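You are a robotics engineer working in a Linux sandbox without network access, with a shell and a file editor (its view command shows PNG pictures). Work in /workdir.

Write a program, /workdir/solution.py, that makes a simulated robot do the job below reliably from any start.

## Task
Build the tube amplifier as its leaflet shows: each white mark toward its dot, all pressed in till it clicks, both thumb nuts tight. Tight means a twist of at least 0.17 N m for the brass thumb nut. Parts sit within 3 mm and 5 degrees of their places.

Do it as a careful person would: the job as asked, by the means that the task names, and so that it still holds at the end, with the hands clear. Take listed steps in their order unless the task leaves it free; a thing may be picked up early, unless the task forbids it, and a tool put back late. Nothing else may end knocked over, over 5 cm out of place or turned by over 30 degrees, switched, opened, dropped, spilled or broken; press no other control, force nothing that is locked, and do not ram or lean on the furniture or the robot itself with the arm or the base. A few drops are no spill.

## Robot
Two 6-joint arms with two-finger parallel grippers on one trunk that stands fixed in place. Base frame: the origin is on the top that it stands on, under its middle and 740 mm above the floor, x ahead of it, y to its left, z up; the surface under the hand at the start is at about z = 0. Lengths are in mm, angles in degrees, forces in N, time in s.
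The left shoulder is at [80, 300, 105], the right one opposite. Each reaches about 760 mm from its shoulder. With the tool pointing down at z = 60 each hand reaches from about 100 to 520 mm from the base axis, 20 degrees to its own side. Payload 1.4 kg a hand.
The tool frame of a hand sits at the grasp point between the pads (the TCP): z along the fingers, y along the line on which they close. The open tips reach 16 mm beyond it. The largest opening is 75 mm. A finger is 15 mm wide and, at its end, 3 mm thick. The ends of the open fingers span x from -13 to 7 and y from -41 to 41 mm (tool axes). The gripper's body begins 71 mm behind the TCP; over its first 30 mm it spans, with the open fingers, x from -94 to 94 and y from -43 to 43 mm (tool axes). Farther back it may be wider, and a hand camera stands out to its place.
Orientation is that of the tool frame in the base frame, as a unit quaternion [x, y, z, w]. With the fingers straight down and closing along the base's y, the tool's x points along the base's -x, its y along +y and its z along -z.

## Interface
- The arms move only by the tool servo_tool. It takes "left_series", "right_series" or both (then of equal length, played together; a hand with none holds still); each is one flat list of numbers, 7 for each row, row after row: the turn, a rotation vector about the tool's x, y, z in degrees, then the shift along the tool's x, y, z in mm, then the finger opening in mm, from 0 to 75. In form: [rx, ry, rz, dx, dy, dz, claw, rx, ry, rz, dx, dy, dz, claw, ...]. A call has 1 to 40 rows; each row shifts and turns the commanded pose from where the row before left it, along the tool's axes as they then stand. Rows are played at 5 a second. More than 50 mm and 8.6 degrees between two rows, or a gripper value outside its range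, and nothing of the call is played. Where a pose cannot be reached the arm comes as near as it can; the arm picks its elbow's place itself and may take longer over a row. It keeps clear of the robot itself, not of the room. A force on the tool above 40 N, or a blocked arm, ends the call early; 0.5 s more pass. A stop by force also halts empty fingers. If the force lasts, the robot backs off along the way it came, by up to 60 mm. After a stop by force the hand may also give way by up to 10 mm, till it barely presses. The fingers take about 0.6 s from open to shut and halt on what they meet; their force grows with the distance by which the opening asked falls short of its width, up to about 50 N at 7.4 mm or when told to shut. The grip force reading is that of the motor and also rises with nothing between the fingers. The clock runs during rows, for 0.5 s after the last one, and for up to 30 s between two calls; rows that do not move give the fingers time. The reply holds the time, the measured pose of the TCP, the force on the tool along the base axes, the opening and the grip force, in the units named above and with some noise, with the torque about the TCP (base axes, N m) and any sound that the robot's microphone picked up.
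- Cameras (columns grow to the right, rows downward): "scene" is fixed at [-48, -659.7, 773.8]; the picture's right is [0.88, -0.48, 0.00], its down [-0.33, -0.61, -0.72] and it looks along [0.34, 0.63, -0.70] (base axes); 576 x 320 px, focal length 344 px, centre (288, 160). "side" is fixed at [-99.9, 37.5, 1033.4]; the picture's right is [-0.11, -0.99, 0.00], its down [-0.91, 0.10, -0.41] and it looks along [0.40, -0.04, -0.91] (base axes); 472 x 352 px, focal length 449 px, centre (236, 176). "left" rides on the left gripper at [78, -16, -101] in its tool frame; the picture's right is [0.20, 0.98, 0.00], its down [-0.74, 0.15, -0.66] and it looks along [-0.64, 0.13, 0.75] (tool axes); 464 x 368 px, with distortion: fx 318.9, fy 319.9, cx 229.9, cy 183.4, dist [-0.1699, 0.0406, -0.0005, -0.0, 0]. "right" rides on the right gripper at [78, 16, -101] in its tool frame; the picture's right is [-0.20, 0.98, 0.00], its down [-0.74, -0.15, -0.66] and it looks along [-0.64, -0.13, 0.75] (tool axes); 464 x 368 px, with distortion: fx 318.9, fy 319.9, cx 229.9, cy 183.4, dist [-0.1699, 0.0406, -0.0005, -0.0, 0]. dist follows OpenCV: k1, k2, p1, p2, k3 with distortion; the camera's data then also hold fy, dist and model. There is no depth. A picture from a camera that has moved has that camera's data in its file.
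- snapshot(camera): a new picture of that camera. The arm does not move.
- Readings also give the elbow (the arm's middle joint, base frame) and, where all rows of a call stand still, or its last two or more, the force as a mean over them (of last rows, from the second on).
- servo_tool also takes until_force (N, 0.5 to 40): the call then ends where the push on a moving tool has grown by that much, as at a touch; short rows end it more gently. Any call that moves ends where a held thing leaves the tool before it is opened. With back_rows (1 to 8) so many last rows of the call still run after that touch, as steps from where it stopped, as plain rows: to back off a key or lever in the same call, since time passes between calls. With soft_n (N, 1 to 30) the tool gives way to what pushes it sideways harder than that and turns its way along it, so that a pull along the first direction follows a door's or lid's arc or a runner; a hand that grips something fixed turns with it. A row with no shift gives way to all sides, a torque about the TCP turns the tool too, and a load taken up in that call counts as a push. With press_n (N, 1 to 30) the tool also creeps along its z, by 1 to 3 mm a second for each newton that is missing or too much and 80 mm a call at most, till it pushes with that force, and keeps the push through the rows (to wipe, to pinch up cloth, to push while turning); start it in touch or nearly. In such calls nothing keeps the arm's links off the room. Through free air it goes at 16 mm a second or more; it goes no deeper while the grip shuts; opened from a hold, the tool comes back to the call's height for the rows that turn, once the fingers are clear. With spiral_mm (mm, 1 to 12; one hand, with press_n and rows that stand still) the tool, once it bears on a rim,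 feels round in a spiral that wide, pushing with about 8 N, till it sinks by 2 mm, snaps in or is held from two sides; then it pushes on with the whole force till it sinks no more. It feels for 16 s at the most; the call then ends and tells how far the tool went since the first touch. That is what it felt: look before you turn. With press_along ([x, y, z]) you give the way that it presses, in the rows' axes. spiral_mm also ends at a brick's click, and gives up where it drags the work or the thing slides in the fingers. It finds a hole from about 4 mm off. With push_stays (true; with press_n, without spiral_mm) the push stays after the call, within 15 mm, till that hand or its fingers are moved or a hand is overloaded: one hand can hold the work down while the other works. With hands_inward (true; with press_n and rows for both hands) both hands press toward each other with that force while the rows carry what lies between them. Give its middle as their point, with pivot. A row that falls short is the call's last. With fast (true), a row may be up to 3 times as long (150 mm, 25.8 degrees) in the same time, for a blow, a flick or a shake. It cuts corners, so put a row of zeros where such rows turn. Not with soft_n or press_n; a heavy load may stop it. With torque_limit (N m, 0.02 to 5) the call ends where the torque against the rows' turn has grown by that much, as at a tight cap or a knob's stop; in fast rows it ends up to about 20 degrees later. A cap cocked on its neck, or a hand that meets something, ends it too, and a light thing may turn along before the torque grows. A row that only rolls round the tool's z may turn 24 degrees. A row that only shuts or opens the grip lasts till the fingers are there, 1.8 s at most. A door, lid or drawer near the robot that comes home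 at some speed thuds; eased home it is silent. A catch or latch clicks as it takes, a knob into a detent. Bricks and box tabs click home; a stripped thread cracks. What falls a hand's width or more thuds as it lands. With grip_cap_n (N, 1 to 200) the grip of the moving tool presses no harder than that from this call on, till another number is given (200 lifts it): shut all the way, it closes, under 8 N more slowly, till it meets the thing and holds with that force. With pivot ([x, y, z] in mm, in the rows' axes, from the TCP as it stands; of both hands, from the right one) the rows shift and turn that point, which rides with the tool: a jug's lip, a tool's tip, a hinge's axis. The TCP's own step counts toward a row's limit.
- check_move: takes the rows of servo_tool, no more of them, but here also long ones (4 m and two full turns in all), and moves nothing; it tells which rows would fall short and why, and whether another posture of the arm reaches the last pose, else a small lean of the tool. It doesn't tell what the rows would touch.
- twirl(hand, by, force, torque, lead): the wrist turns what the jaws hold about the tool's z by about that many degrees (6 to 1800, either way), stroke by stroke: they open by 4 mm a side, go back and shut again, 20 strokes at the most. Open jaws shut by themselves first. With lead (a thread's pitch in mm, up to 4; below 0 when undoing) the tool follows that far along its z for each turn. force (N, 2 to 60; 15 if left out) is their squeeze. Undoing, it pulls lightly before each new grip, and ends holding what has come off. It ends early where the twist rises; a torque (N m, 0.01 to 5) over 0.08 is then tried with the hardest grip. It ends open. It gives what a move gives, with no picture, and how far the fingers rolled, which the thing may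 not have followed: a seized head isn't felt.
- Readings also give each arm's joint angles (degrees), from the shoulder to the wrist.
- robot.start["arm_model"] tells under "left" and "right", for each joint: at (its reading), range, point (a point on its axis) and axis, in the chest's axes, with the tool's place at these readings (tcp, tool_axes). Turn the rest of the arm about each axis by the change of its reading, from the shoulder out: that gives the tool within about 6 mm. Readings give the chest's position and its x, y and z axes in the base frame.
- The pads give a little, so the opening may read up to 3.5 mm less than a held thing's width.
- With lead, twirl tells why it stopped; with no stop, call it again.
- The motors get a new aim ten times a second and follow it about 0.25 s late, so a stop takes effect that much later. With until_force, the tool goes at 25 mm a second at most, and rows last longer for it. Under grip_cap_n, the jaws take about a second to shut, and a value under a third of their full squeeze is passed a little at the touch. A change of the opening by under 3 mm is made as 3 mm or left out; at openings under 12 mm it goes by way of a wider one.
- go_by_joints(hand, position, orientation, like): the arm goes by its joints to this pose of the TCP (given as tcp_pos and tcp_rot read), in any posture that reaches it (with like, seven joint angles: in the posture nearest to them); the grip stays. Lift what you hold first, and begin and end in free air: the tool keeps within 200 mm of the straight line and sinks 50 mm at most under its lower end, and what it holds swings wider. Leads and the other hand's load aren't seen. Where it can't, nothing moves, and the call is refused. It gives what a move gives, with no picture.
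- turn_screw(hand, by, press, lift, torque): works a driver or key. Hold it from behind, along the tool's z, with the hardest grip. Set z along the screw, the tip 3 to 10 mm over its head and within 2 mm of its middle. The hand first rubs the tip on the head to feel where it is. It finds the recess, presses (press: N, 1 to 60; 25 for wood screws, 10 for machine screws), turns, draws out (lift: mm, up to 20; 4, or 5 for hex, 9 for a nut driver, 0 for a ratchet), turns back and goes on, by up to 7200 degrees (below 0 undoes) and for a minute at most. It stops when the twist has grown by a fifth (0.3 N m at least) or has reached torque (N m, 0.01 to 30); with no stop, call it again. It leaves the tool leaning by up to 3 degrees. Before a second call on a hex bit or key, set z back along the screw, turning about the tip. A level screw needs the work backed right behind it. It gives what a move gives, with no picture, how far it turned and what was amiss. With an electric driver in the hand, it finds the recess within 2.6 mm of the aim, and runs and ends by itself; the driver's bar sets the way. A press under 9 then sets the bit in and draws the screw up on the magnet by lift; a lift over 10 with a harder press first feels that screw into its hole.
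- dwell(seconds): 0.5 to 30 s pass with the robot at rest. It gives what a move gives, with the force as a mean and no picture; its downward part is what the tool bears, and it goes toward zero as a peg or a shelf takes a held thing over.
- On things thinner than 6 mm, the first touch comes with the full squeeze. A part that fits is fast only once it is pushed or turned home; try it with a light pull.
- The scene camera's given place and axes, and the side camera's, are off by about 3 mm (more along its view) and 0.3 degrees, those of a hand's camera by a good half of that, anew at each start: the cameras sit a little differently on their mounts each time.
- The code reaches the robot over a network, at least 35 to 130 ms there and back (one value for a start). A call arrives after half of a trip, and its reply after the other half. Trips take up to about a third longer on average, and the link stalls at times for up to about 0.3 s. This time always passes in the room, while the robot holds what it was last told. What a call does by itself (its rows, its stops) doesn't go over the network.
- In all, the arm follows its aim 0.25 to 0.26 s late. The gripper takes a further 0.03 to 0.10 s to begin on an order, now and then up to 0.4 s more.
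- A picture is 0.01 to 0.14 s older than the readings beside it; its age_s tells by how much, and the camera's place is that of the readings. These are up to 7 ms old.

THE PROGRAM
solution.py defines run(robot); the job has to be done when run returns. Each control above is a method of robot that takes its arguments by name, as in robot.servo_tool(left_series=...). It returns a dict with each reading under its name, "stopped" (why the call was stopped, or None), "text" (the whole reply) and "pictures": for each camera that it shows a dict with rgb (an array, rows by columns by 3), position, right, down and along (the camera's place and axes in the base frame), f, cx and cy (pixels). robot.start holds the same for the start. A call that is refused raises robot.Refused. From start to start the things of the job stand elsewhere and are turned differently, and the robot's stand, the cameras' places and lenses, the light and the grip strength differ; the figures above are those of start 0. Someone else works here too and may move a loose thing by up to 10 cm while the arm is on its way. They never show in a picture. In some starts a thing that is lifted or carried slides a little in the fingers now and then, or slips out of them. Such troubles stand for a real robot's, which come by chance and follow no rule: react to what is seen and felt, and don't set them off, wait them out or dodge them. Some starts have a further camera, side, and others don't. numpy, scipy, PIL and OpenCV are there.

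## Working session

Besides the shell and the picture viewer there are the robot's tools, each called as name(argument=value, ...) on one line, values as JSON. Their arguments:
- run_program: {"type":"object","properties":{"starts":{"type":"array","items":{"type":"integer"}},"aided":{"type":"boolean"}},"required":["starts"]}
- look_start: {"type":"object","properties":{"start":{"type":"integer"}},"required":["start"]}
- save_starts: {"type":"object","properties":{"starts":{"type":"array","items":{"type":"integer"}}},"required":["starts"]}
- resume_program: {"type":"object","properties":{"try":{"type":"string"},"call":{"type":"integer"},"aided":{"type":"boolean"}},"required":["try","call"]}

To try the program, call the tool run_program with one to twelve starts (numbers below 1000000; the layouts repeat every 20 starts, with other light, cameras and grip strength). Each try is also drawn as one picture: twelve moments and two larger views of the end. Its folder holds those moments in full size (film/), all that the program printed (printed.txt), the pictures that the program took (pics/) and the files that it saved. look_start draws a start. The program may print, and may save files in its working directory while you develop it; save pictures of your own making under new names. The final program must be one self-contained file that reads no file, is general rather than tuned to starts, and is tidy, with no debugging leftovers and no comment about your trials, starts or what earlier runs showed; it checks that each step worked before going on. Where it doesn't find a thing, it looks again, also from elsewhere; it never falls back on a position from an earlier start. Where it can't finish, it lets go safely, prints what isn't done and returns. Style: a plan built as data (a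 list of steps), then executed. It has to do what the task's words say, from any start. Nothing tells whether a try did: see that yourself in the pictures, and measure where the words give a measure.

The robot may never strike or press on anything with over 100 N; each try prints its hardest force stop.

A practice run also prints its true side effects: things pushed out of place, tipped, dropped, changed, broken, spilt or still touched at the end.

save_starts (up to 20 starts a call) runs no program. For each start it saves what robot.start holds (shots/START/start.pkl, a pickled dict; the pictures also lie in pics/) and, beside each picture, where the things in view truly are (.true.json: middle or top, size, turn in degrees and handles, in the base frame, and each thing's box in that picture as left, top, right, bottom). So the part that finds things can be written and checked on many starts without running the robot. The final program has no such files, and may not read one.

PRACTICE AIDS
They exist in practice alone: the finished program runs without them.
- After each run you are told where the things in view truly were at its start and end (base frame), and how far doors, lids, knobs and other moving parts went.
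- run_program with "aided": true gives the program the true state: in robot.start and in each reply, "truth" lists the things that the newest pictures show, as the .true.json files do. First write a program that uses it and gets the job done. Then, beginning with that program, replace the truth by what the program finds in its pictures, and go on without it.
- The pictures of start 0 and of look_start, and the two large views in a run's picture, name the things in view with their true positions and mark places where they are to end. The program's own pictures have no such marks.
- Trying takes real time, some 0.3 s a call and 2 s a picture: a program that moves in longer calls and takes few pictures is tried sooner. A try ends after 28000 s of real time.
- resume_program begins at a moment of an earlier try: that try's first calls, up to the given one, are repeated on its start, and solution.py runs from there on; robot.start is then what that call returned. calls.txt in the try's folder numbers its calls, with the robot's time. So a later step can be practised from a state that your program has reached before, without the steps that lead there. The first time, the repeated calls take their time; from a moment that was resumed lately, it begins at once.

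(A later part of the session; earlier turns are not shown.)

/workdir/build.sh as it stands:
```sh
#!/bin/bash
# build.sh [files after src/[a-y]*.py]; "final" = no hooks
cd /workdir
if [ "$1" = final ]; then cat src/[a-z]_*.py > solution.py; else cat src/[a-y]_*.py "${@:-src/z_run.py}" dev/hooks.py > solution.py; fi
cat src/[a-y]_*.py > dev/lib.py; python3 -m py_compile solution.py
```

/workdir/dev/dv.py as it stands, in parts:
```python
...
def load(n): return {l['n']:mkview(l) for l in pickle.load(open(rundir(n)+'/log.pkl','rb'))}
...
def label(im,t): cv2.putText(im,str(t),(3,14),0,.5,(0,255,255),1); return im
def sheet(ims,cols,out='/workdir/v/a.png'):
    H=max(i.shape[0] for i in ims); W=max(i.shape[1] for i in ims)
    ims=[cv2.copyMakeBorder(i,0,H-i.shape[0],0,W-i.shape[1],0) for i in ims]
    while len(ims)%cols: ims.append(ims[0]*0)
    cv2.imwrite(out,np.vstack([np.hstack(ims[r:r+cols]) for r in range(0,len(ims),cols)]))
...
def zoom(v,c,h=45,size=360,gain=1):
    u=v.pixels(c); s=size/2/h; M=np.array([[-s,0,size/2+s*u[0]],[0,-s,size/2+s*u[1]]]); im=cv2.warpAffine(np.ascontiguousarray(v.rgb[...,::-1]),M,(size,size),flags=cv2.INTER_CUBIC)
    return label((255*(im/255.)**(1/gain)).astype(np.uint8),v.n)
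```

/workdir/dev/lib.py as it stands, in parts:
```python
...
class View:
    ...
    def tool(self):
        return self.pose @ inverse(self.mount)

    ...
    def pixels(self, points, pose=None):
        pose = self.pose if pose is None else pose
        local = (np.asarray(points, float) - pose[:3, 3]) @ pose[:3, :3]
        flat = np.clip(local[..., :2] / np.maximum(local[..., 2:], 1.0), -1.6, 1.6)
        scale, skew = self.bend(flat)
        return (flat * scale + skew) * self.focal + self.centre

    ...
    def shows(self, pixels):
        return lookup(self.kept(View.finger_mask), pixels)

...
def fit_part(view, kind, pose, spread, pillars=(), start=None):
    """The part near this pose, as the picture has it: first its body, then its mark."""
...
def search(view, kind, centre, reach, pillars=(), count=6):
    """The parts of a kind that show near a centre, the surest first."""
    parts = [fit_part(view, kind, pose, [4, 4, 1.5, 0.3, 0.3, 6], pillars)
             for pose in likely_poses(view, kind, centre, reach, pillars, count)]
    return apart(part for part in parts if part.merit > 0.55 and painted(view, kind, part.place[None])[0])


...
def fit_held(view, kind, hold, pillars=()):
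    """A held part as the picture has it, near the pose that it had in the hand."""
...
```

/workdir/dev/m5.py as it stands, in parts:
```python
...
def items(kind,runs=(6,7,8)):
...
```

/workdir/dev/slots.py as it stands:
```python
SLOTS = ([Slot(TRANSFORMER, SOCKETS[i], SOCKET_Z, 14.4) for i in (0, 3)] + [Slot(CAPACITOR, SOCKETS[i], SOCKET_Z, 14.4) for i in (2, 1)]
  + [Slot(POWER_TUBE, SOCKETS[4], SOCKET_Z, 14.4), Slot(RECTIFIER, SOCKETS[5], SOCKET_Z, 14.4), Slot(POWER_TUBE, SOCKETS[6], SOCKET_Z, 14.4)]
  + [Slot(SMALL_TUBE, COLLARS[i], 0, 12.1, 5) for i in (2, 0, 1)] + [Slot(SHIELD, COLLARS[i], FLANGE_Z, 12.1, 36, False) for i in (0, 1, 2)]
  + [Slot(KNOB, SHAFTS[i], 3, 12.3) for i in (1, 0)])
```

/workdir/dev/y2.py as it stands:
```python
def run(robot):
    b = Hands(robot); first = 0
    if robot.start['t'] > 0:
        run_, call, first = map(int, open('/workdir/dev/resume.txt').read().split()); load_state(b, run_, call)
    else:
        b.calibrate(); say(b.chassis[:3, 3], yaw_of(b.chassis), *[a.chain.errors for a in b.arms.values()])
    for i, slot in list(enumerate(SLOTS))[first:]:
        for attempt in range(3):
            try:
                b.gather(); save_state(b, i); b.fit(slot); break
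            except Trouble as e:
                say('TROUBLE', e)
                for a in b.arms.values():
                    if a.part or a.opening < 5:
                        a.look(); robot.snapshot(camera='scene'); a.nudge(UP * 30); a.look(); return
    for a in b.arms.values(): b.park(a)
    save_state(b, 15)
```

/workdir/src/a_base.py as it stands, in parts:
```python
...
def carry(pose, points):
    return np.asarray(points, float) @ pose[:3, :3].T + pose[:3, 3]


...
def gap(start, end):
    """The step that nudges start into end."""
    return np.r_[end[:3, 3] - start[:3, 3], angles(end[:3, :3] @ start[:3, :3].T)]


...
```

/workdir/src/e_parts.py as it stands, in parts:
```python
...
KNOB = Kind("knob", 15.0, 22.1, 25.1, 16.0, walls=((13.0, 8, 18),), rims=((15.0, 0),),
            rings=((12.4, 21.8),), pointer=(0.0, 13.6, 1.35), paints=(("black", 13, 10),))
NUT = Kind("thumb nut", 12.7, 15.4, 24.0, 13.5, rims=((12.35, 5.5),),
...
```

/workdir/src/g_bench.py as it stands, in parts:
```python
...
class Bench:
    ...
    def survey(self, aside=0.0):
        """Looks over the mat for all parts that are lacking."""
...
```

View /workdir/start0/pics/000_side.png

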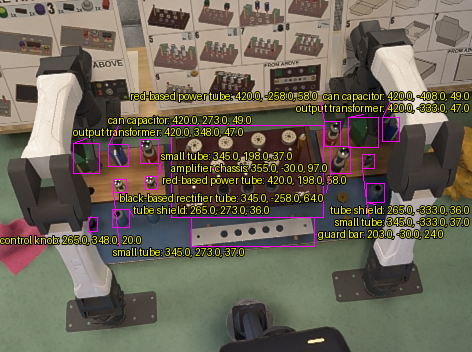

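```bash
cd /workdir && tail -60 runs/022_start2/out.txt && ./p <<'E'
V=load(22)
ims=[]
for n,v in V.items():
    if n>=512:
        print(n,v.hand,v.notes['where'],v.notes['held'])
        ims.append(label(big(v,1),n))
sheet(ims[:16],4)
E
```

```text
[442]   chassis 442 (121, 0.85, array([ 0.9,  0.3,  0.8, -0.2,  0. ,  0. ]))
[445]   hover [-0.3 -0.1  0.2 -0.  -0.1  0.1]
[447]   down 40.7 [ 0.4  0.6 40.4  0.   0.2 -0.1] [ 0.5 -0.7  0.2]
[448]   down 28.4 [ 0.3  0.8 28.9 -0.   0.1  0. ] [ 1.8 -2.   0.2]
[449]   down 16.9 [ 0.6  1.  17.3 -0.   0.1  0. ] [ 0.7 -0.6  0.1]
[450]   down 5.3 [ 0.1  0.2  6.  -0.3  0.1  0.1] [ 0.2 -2.1  1.3]
[451]   down -2.0 [ 0.3  0.2 -0.4 -0.3  0.1  0.1] [ 0.1 -1.5  0.8]
[453]   press 12 [-0.7  0.8 -2.3 -0.2  0.1 -0.1] [ 0.  -1.4 11.1] []
[454]   press 20 [-1.6  1.5 -3.6 -0.1  0.5 -0.2] [-0.3 -1.1 17.9] []
[459] == state 12
[460] right shield right 8.5 yaw 9 -11 lean 22
[462]   seen 0.73 [ 0.8  0.5  0.6  0.1  0.  -0. ]
[464]   seen 0.96 [ 1.1  1.4  0.5  0.  -0.   0. ]
[471]   held 471 0.84 [ 0.4 -0.1  0.8  0.1 -0.1 -0. ]
[471] == state picked
[473]   held 473 0.93 [ 0.8 -0.1  0.4  0.1 -0.1 -0. ]
[473]   chassis 473 (77, 0.81, array([-0.4,  0.6, -0.3, -0.1, -0. ,  0.1]))
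[477]   held 477 0.98 [ 0.7 -0.1  0.5  0.1 -0.1 -0. ]
[477]   chassis 477 (78, 0.86, array([-0.2,  0.1, -0.2, -0.1,  0. ,  0.1]))
[482]   hover [-0.3 -0.2  0.7 -0.1  0.3 -0.1]
[484]   down 40.3 [ 1.6  1.2 42.3  0.3 -0.4  0.1] [0.3 0.1 1.3]
[485]   down 30.3 [ 1.   0.9 31.6  0.2 -0.3  0.1] [0.7 1.6 0.3]
[486]   down 19.6 [ 1.   1.3 21.   0.3 -0.3  0.2] [1.3 2.9 2.3]
[487]   down 9.0 [ 1.4  1.  11.7  0.4 -0.4  0.2] [1.3 1.7 1.2]
[488]   down -0.3 [ 1.5  1.4 10.6  0.6 -0.7  0.2] [0.3 1.5 7.4]
[489]   down -1.4 [ 1.5  1.2 10.5  1.  -1.1  0. ] [-3.  -3.2  4.2]
[492]   held 492 0.96 [ 0.7 -0.   0.4 -0.  -0.1  0. ]
[492]   chassis 492 (77, 0.85, array([-0.6,  0.7, -0.2, -0.1,  0.1,  0.1]))
[494]   held 494 0.98 [ 0.7 -0.   0.4 -0.  -0.   0. ]
[494]   chassis 494 (78, 0.84, array([ 0. , -0. , -0. , -0.1,  0.1,  0. ]))
[498]   hover [-0.2 -0.1 -0.5  0.1 -0.1 -0.1]
[500]   down 41.5 [-0.9 -0.7 41.2 -0.3  0.4 -0.2] [ 0.5 -0.1  1.1]
[501]   down 29.2 [-0.2 -1.  27.7 -0.4  0.4 -0.3] [0.8 0.4 0.7]
[502]   down 15.7 [-0.7 -0.7 14.3 -0.4  0.6 -0.2] [ 1.2  1.3 -0.1]
[503]   down 2.3 [-0.5 -0.1  0.9 -0.3  0.3 -0.2] [0.3 0.4 0.9]
[504]   down -2.0 [-0.6 -0.1 -1.4 -0.2  0.3 -0.2] [0.9 0.2 2.2]
[506]   press 12 [-1.1 -1.  -2.6 -0.1  0.3 -0.2] [-2.7 -1.4 11.9] []
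[507]   press 20 [-1.6 -1.  -3.1 -0.3  0.3 -0.2] [-0.8 -1.  18.7] []
[512] == state 13
[512] right knob right 21.1 yaw -33 -11 lean 26
[514]   seen 0.89 [-0.  -0.1 -0.2 -0.  -0.  -0.1]
[516]   seen 0.8 [-0.2 -0.2  0.3  0.  -0.   0.6]
[523]   held 523 0.77 [ 1.5 -0.   0.3  1.7 -1.1  3.4]
[523] == state picked
[525]   held 525 0.35 [ 1.3 -0.7 -0.1 -0.1  0.4  0.1]
[525]   chassis 525 (56, 0.95, array([-0.1,  0.8, -0.4, -0.1,  0. ,  0.1]))
[529]   SLID
[529]   held 529 0.58 [0. 0. 0. 0. 0. 0.]
[529]   chassis 529 (50, 0.93, array([-0.5,  0.6, -0.6, -0.3,  0.1,  0.1]))
[533]   hover [ 0.4  0.5  0.1  0.2  0.1 -0.2]
[535]   down 3.2 [-0.3 -0.8  6.6 -0.2  0.1  0.1] [-0.4  0.2  1.8]
[536]   down -2.0 [-0.3 -0.6  6.4 -0.2  0.1  0.1] [-0.8  0.7  9.7]
[538]   press 12 [-1.3 -0.8  5.8  0.2 -0.3  0.2] [-3.4 -1.4 14.9] []
[539]   press 18 [-2.2 -1.3  2.7 -0.1  0.1  0.1] [-1.3  0.1 18.6] []
[540]   press 24 [-4.3 -3.2  0.8 -0.5  0.7  0.1] [-2.4 -0.5 23.5] []
[541]   press 30 [-5.4 -4.  -0.1 -0.8  1.2  0.2] [-2.4 -2.  29.6] []
[542]   press 36 [-15.2  -3.8 -11.7  -0.9   4.1   0.6] [ 0.1 -0.7 30.6] []
[547] == state 14
[548] left knob left 20.6 yaw -13 9 lean 26
[550] real 468 cpu 19
512 right fit<run None
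514 right sight_part<pick None
516 right sight_part<pick None
523 right pick<fit knob
525 right insert<fit knob
529 right insert<fit knob
534 right insert<fit knob
537 right fit<run knob
544 right fit<run knob
547 right fit<run None
550 left sight_part<pick None
```

View /workdir/v/a.png

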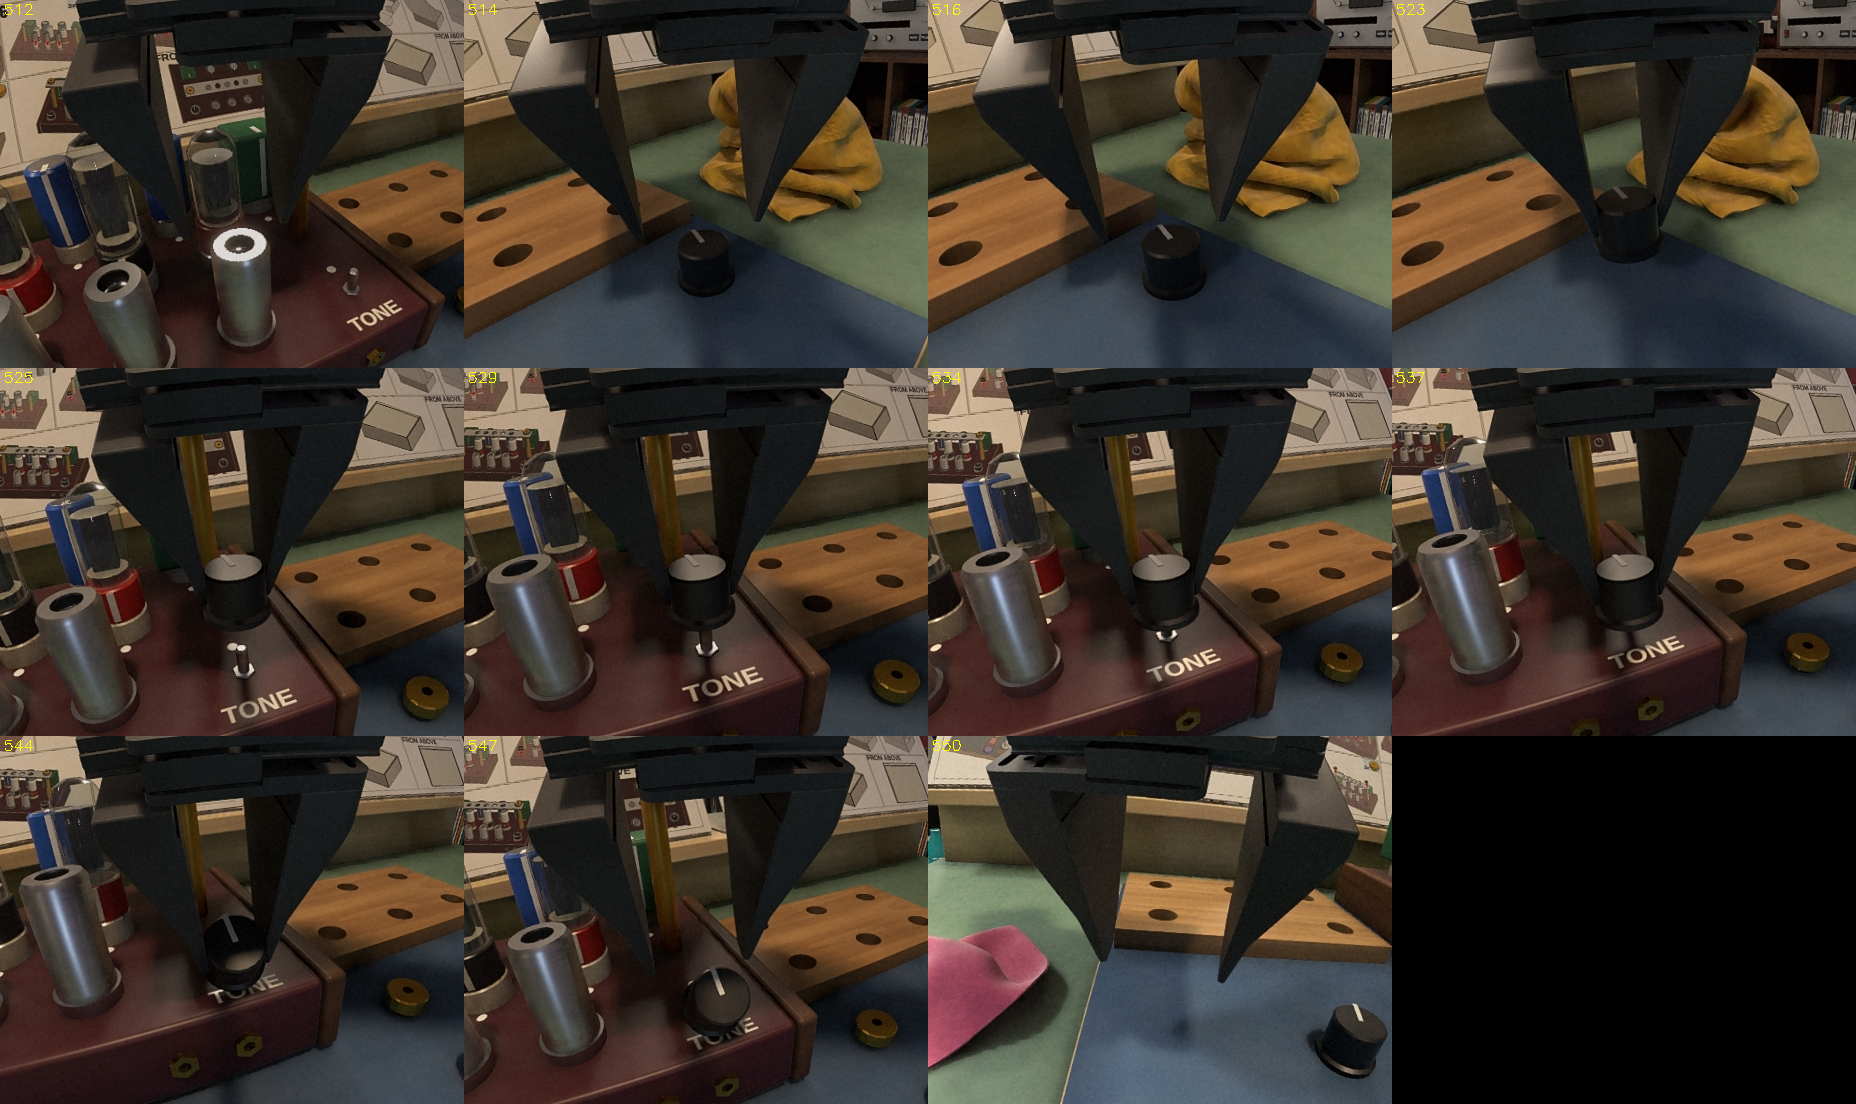

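```bash
cd /workdir && ./p <<'E'
V=load(22)
for n in (514,516,523,525,529,534,550):
    v=V[n]
    if v.notes['held']: pose=v.tool@V[523].notes['hold']
    else:
        ps=[p for k,p,f in v.notes['parts'] if k=='knob']; pose=min(ps,key=lambda p:np.linalg.norm(p[:3,3]-v.eye))
        if n==550: pose=search(v,KNOB,np.array([228,264,9.]),40)[0].pose
    out=[]
    for rings in (((12.4,21.8),),((12.8,21.6),),((11.9,22.1),)):
        k=replace(KNOB,rings=rings)
        f=fit_held(v,k,V[523].notes['hold']) if v.notes['held'] else fit_part(v,k,pose,[4,4,1.5,.3,.3,6])
        out.append((round(f.merit,2),f.turned,np.round(gap(pose,f.pose),1).tolist()))
    print(n,*out)
ims=[zoom(V[n],carry(V[n].tool@V[523].notes['hold'],[0,0,11]),42,420,1.8) for n in (523,525,529)]
v=V[550]; ims.append(zoom(v,np.array([228,264,20.]),50,420,1.8))
sheet(ims,4)
E
```

```text
514 (0.74, True, [-0.2, 0.1, -0.2, -0.1, -0.1, 1.8]) (0.91, True, [0.2, -0.3, -0.8, -0.1, -0.1, 1.0]) (0.81, True, [-0.3, 0.2, 0.0, -0.0, 0.0, 2.0])
516 (0.69, True, [-0.3, -0.0, 0.4, 0.0, -0.0, 3.3]) (0.91, True, [-0.1, -0.2, 0.1, -0.1, -0.1, 1.9]) (0.79, True, [-0.2, 0.1, 0.3, -0.0, 0.0, 2.3])
523 (0.76, True, [-2.2, -1.3, -1.1, -0.5, -0.7, -1.3]) (0.83, True, [-2.2, -1.4, -1.2, -0.6, -0.8, -1.1]) (0.88, True, [-2.3, -1.2, -1.1, -0.0, -0.2, -1.5])
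525 (0.45, False, [-1.4, -2.6, -0.8, -0.0, -0.0, 0.0]) (0.35, False, [-1.3, -2.9, -0.8, 0.1, 0.5, -0.0]) (0.76, False, [-1.6, -2.1, -1.0, -0.1, -0.4, -0.0])
529 (0.5, False, [-1.5, -2.6, -0.8, -0.0, -0.0, 0.0]) (0.35, False, [-1.3, -2.9, -0.8, 0.1, 0.5, -0.0]) (0.71, False, [-1.6, -2.2, -0.9, -0.2, -0.5, -0.0])
534 (0.45, False, [-1.6, -2.5, -0.8, -0.1, 0.1, 0.0]) (0.4, False, [-1.5, -2.8, -0.7, 0.1, 0.4, -0.0]) (0.76, False, [-1.7, -2.0, -0.9, -0.2, -0.5, -0.0])
550 (0.8, True, [0.1, -0.1, -0.1, 0.1, 0.0, -0.2]) (0.84, True, [0.2, -0.3, -0.4, -0.0, -0.1, -1.0]) (0.94, True, [0.0, -0.0, -0.1, -0.0, -0.1, -0.3])
```

View /workdir/v/a.png

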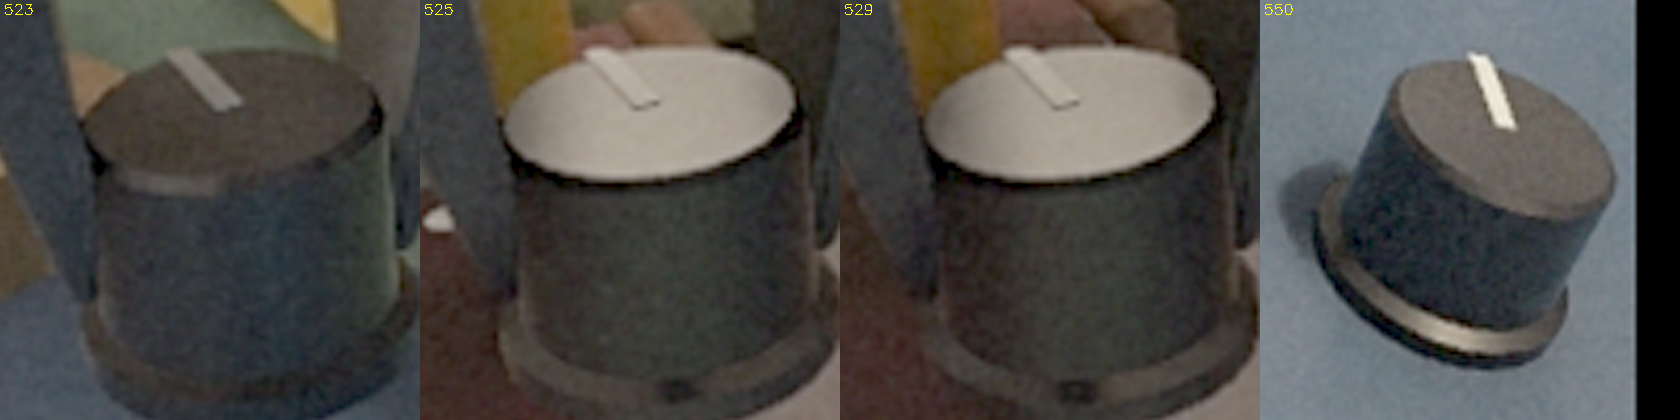

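```bash
cd /workdir && ./p <<'E'
sub('src/e_parts.py','rings=((12.4, 21.8),), pointer','rings=((11.9, 22.1),), pointer')
E
./build.sh dev/slots.py dev/y2.py; cat dev/resume.txt
```

```text
22 512 13
```

resume_program(try="022_start2", call=512, aided=true)

```text
start 2: the program ran to its end; ended at 749 s after 84 calls; force stops 0; side effects: none; picture: runs/023_start2/film.png
truly, at the start (base frame, mm): amplifier chassis middle [357.0, -28.0, 97.0], turned -91.0 degrees; guard bar middle [205.0, -25.0, 24.0], turned -91.0 degrees; output transformer middle [427.0, 349.0, 47.0], turned -74.0 degrees; can capacitor middle [426.0, 274.0, 49.0], turned -88.0 degrees; red-based power tube middle [425.0, 199.0, 58.0], turned -102.0 degrees; control knob middle [272.0, 352.0, 20.0], turned -116.0 degrees; output transformer middle [417.0, -332.0, 47.0], turned -69.0 degrees; can capacitor middle [416.0, -407.0, 49.0], turned -83.0 degrees; red-based power tube middle [418.0, -257.0, 58.0], turned -97.0 degrees; control knob middle [261.0, -404.0, 20.0], turned -111.0 degrees; black-based rectifier tube middle [343.0, -255.0, 64.0], turned -64.0 degrees; small tube middle [350.0, 201.0, 37.0], turned -78.0 degrees; tube shield middle [271.0, 277.0, 36.0], turned -92.0 degrees; small tube middle [351.0, 276.0, 37.0], turned -106.0 degrees; tube shield middle [262.0, -329.0, 36.0], turned -120.0 degrees; small tube middle [342.0, -330.0, 37.0], turned -73.0 degrees
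truly, at the end (base frame, mm): amplifier chassis middle [357.0, -27.0, 97.0], turned -91.0 degrees; guard bar middle [205.0, -25.0, 24.0], turned -91.0 degrees; output transformer middle [420.0, 87.0, 96.0], turned -90.0 degrees; can capacitor middle [419.0, 12.0, 98.0], turned -91.0 degrees; red-based power tube middle [360.0, 37.0, 107.0], turned -91.0 degrees; control knob middle [297.0, 98.0, 72.0], turned -91.0 degrees; output transformer middle [417.0, -143.0, 96.0], turned -91.0 degrees; can capacitor middle [418.0, -68.0, 98.0], turned -91.0 degrees; red-based power tube middle [358.0, -93.0, 107.0], turned -91.0 degrees; control knob middle [293.0, -152.0, 72.0], turned -91.0 degrees; black-based rectifier tube middle [359.0, -28.0, 113.0], turned -92.0 degrees; small tube middle [298.0, 29.0, 88.0], turned -68.0 degrees; tube shield middle [297.0, -26.0, 93.0], turned -92.0 degrees; small tube middle [297.0, -27.0, 88.0], turned -106.0 degrees; tube shield middle [298.0, 30.0, 93.0], turned -68.0 degrees; brass thumb nut middle [263.0, -254.0, 17.0], turned 89.0 degrees
```

```bash
cd /workdir && cat runs/023_start2/out.txt; grep -n "heard" runs/023_start2/io.txt | cut -c1-250
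```

```text
[512] == state 13
[512] right knob right 21.1 yaw -33 -11 lean 26
[514]   seen 0.83 [-0.4  0.1  0.4  0.   0.1  1.7]
[516]   seen 0.81 [-0.4  0.4  0.2  0.   0.1  1.8]
[523]   held 523 0.9 [1.2 0.  0.5 1.1 0.  2.2]
[523] == state picked
[525]   held 525 0.8 [ 1.2  0.1  0.3  0.  -0.6 -0. ]
[525]   chassis 525 (62, 0.94, array([-0.4,  0.9, -0.5, -0.2,  0. ,  0.1]))
[529]   held 529 0.76 [ 1.1 -0.1  0.4  0.1 -0.6 -0. ]
[529]   chassis 529 (48, 0.92, array([-0.7,  1.3, -0.3, -0.1, -0. ,  0.3]))
[532]   down 13.7 [-0.1  0.3 14.8 -0.1 -0.1 -0.3] [-1.1 -0.1  0.3]
[533]   down 11.2 [-0.   0.2 12.4 -0.3 -0.2  0. ] [3.1 1.5 1.7]
[534]   down 8.7 [ 0.3 -0.1 10.3 -0.3 -0.2  0. ] [-0.1  0.2  1.5]
[535]   down 6.2 [ 1.  -0.9  9.6 -0.2 -0.2 -0.1] [0.  1.5 4.5]
[536]   down 3.7 [ 0.5 -0.3  6.7  0.1 -0.5 -0. ] [0.8 0.5 3.1]
[537]   down 1.2 [ 0.5 -0.7  2.4 -0.2  0.1 -0.1] [ 0.1 -0.1  0.1]
[538]   down -1.3 [ 0.5 -0.6 -0.5 -0.2  0.1 -0.1] [1.3 0.7 0.1]
[540]   press 6 [-0.1 -0.6 -2.3 -0.1  0.3 -0.1] [1.9 0.4 6.6] []
[541]   press 10 [-0.3 -0.7 -2.7  0.   0.2 -0.1] [-0.5  0.9 10.5] []
[544]   press 14 [-0.6 -0.8 -2.9 -0.2  0.4 -0.1] [-1.1 -0.5 12.8] []
[545]   press 18 [-0.7 -0.9 -3.3 -0.2  0.4 -0.1] [-0.1 -0.6 18.5] []
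[546]   press 22 [-1.4 -1.3 -6.3 -0.6  0.7  0.1] [ 0.2  0.4 21.9] ['heard: snap']
[547] RESULT right knob ['heard: snap']
[551]   chassis 551 (54, 0.87, array([-0.8,  0.9, -0.4, -0.4, -0. ,  0.1]))
[551]   home 551 0.83 False [ 0.1  0.1 -1.6  0.1 -0.3  0. ]
[551] == state 14
[552] left knob left 20.6 yaw -13 9 lean 26
[554] TROUBLE the knob is not where it was
[558] == state 14
[558] left knob left 26.8 yaw -46 -21 lean 30
[560]   seen 0.94 [ 1.3 -3.2 -0.7  0.  -0.  -0.3]
[562]   seen 0.98 [ 0.8 -3.2 -0.5  0.  -0.  -0.7]
[567]   held 567 0.95 [-0.6  0.  -0.4  0.1 -0.3  0.5]
[567] == state picked
[569]   held 569 0.86 [-0.6  0.1 -0.5 -0.2 -0.6  0. ]
[569]   chassis 569 (75, 0.95, array([ 0.1, -0.6, -0.5,  0.2,  0. , -0.1]))
[573]   held 573 0.83 [-0.6  0.1 -0.4 -0.1 -0.5  0. ]
[573]   chassis 573 (65, 0.9, array([-0.3, -0.5, -0.8,  0.2,  0.1, -0.2]))
[575]   down 13.7 [ 0.2  0.1 13.4  0.2  0.2  0.2] [0.8 0.  0. ]
[576]   down 11.2 [-0.1 -0.5 11.4  0.2  0.1  0.1] [ 1.4 -0.3  0.5]
[577]   down 8.7 [ 0.4 -0.5  9.1  0.  -0.   0. ] [ 0.1 -1.   0.3]
[578]   down 6.2 [ 0.5 -0.8  7.4 -0.1 -0.   0. ] [1.  0.3 0.7]
[579]   down 3.7 [ 1.1 -0.   4.7 -0.1 -0.1  0.1] [-1.7  1.7 -1.2]
[580]   down 1.2 [ 0.4 -0.4  2.2 -0.1 -0.2  0.1] [ 2.  -1.4  0. ]
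[581]   down -1.3 [ 0.5 -0.5  0.5 -0.3 -0.3  0.1] [ 1.5 -1.2  1.2]
[583]   press 6 [-0.5 -0.1 -0.6  0.1 -0.  -0.2] [ 0.5 -0.7  4.7] []
[584]   press 10 [-0.5  0.  -1.4 -0.  -0.  -0.2] [-0.2  0.4 10.4] []
[587]   press 14 [-1.4  0.5 -2.   0.2  0.2 -0.3] [-0.3  0.2 12.3] []
[588]   press 18 [-1.9  1.4 -2.8  0.2  0.3 -0.2] [ 1.2 -0.1 18.4] []
[589]   press 22 [-3.8  2.2 -7.4  0.7  0.8 -0.4] [-0.7 -0.2 20.6] ['heard: snap']
[590] RESULT left knob ['heard: snap']
[594]   chassis 594 (71, 0.85, array([-0.3, -0.6, -0.3,  0.2,  0.1, -0.2]))
[594]   home 594 0.75 False [ 0.  -0.2 -1.4 -0.1 -0.7 -0. ]
[596] == state 15
[596] real 206 cpu 13
34:546 684.2 servo right 3 {} [289.8, -154.3, 78.4] F [0.2, 0.4, 21.9] M [-0.09, -0.18, 0.06] g 24.5 52.3 heard: snap
77:589 739.4 servo left 3 {} [289.9, 100.8, 76.8] F [-0.7, -0.2, 20.6] M [-0.24, -0.32, 0.02] g 25.0 52.1 heard: snap
```

View /workdir/runs/023_start2/film.png

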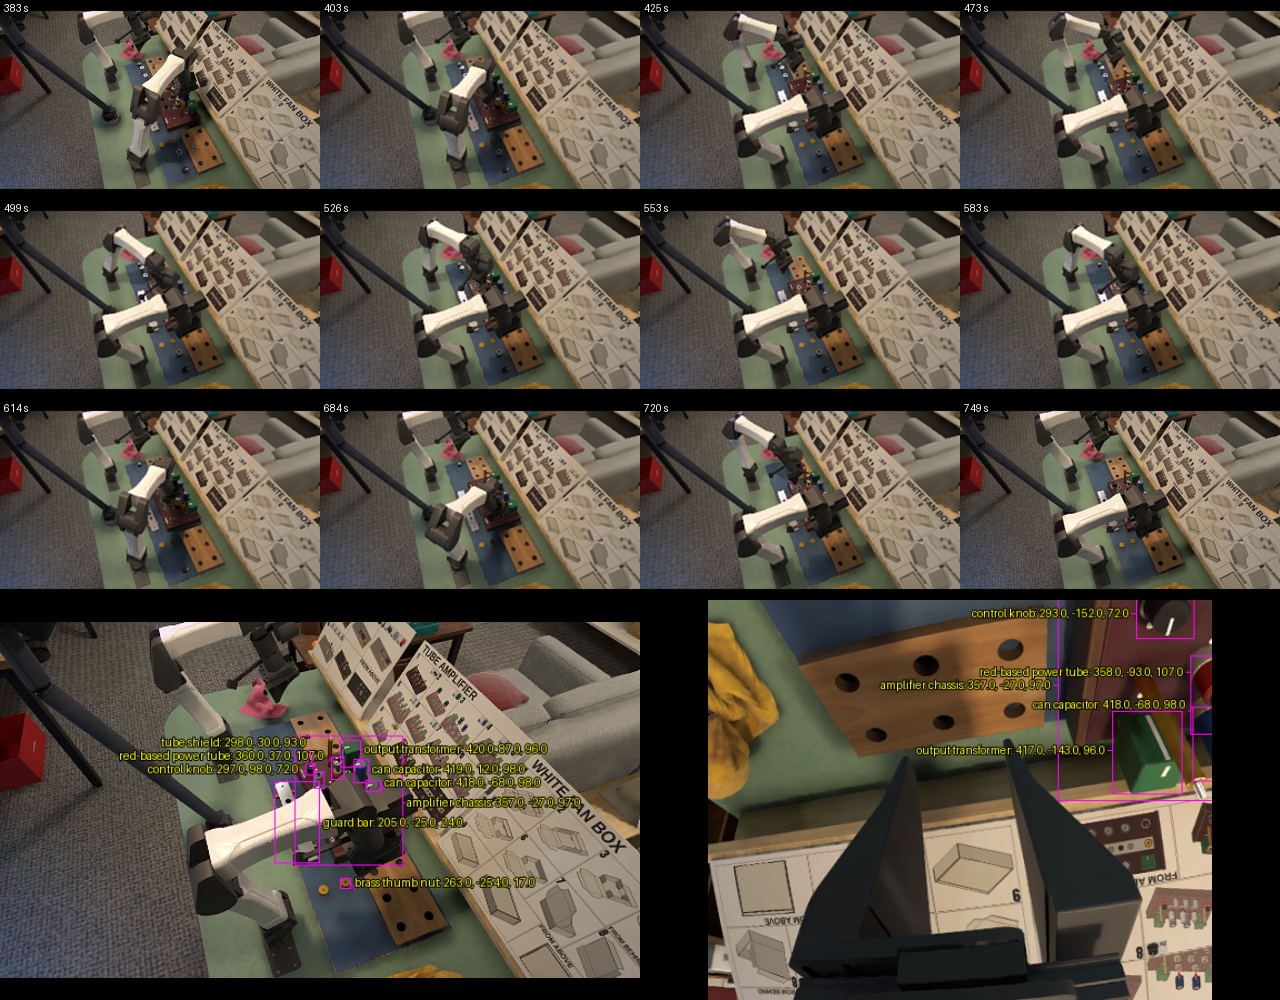

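```bash
cd /workdir && sed -i 's/Slot(KNOB, SHAFTS\[i\], 3, 12.3)/Slot(KNOB, SHAFTS[i], 1, 14.3)/' dev/slots.py
./p <<'E'
ims=[]
for st in (1,2,3,5,9):
    B,V=survey(st)
    c=carry(B.chassis,[-154,0,-36])
    vs=[v for v in V.values() if v.shows(v.pixels(carry(B.chassis,[[-154,y,-36] for y in range(-130,131,20)]))).mean()>.55]
    print(st,[(v.n,v.hand) for v in vs])
    ims+=[label(big(v,1),'%d %d'%(st,v.n)) for v in vs[-2:]]
sheet(ims,4)
E
```

```text
1 [(14, 'left'), (16, 'left'), (27, 'right'), (29, 'right'), (31, 'right'), (40, 'left'), (49, 'right')]
2 [(12, 'left'), (14, 'left'), (16, 'left'), (27, 'right'), (29, 'right'), (31, 'right'), (40, 'left'), (49, 'right')]
3 [(12, 'left'), (14, 'left'), (16, 'left'), (27, 'right'), (29, 'right'), (31, 'right'), (40, 'left'), (49, 'right')]
5 [(12, 'left'), (14, 'left'), (16, 'left'), (27, 'right'), (29, 'right'), (31, 'right'), (40, 'left'), (49, 'right')]
9 [(12, 'left'), (14, 'left'), (16, 'left'), (27, 'right'), (29, 'right'), (31, 'right'), (40, 'left'), (49, 'right')]
```

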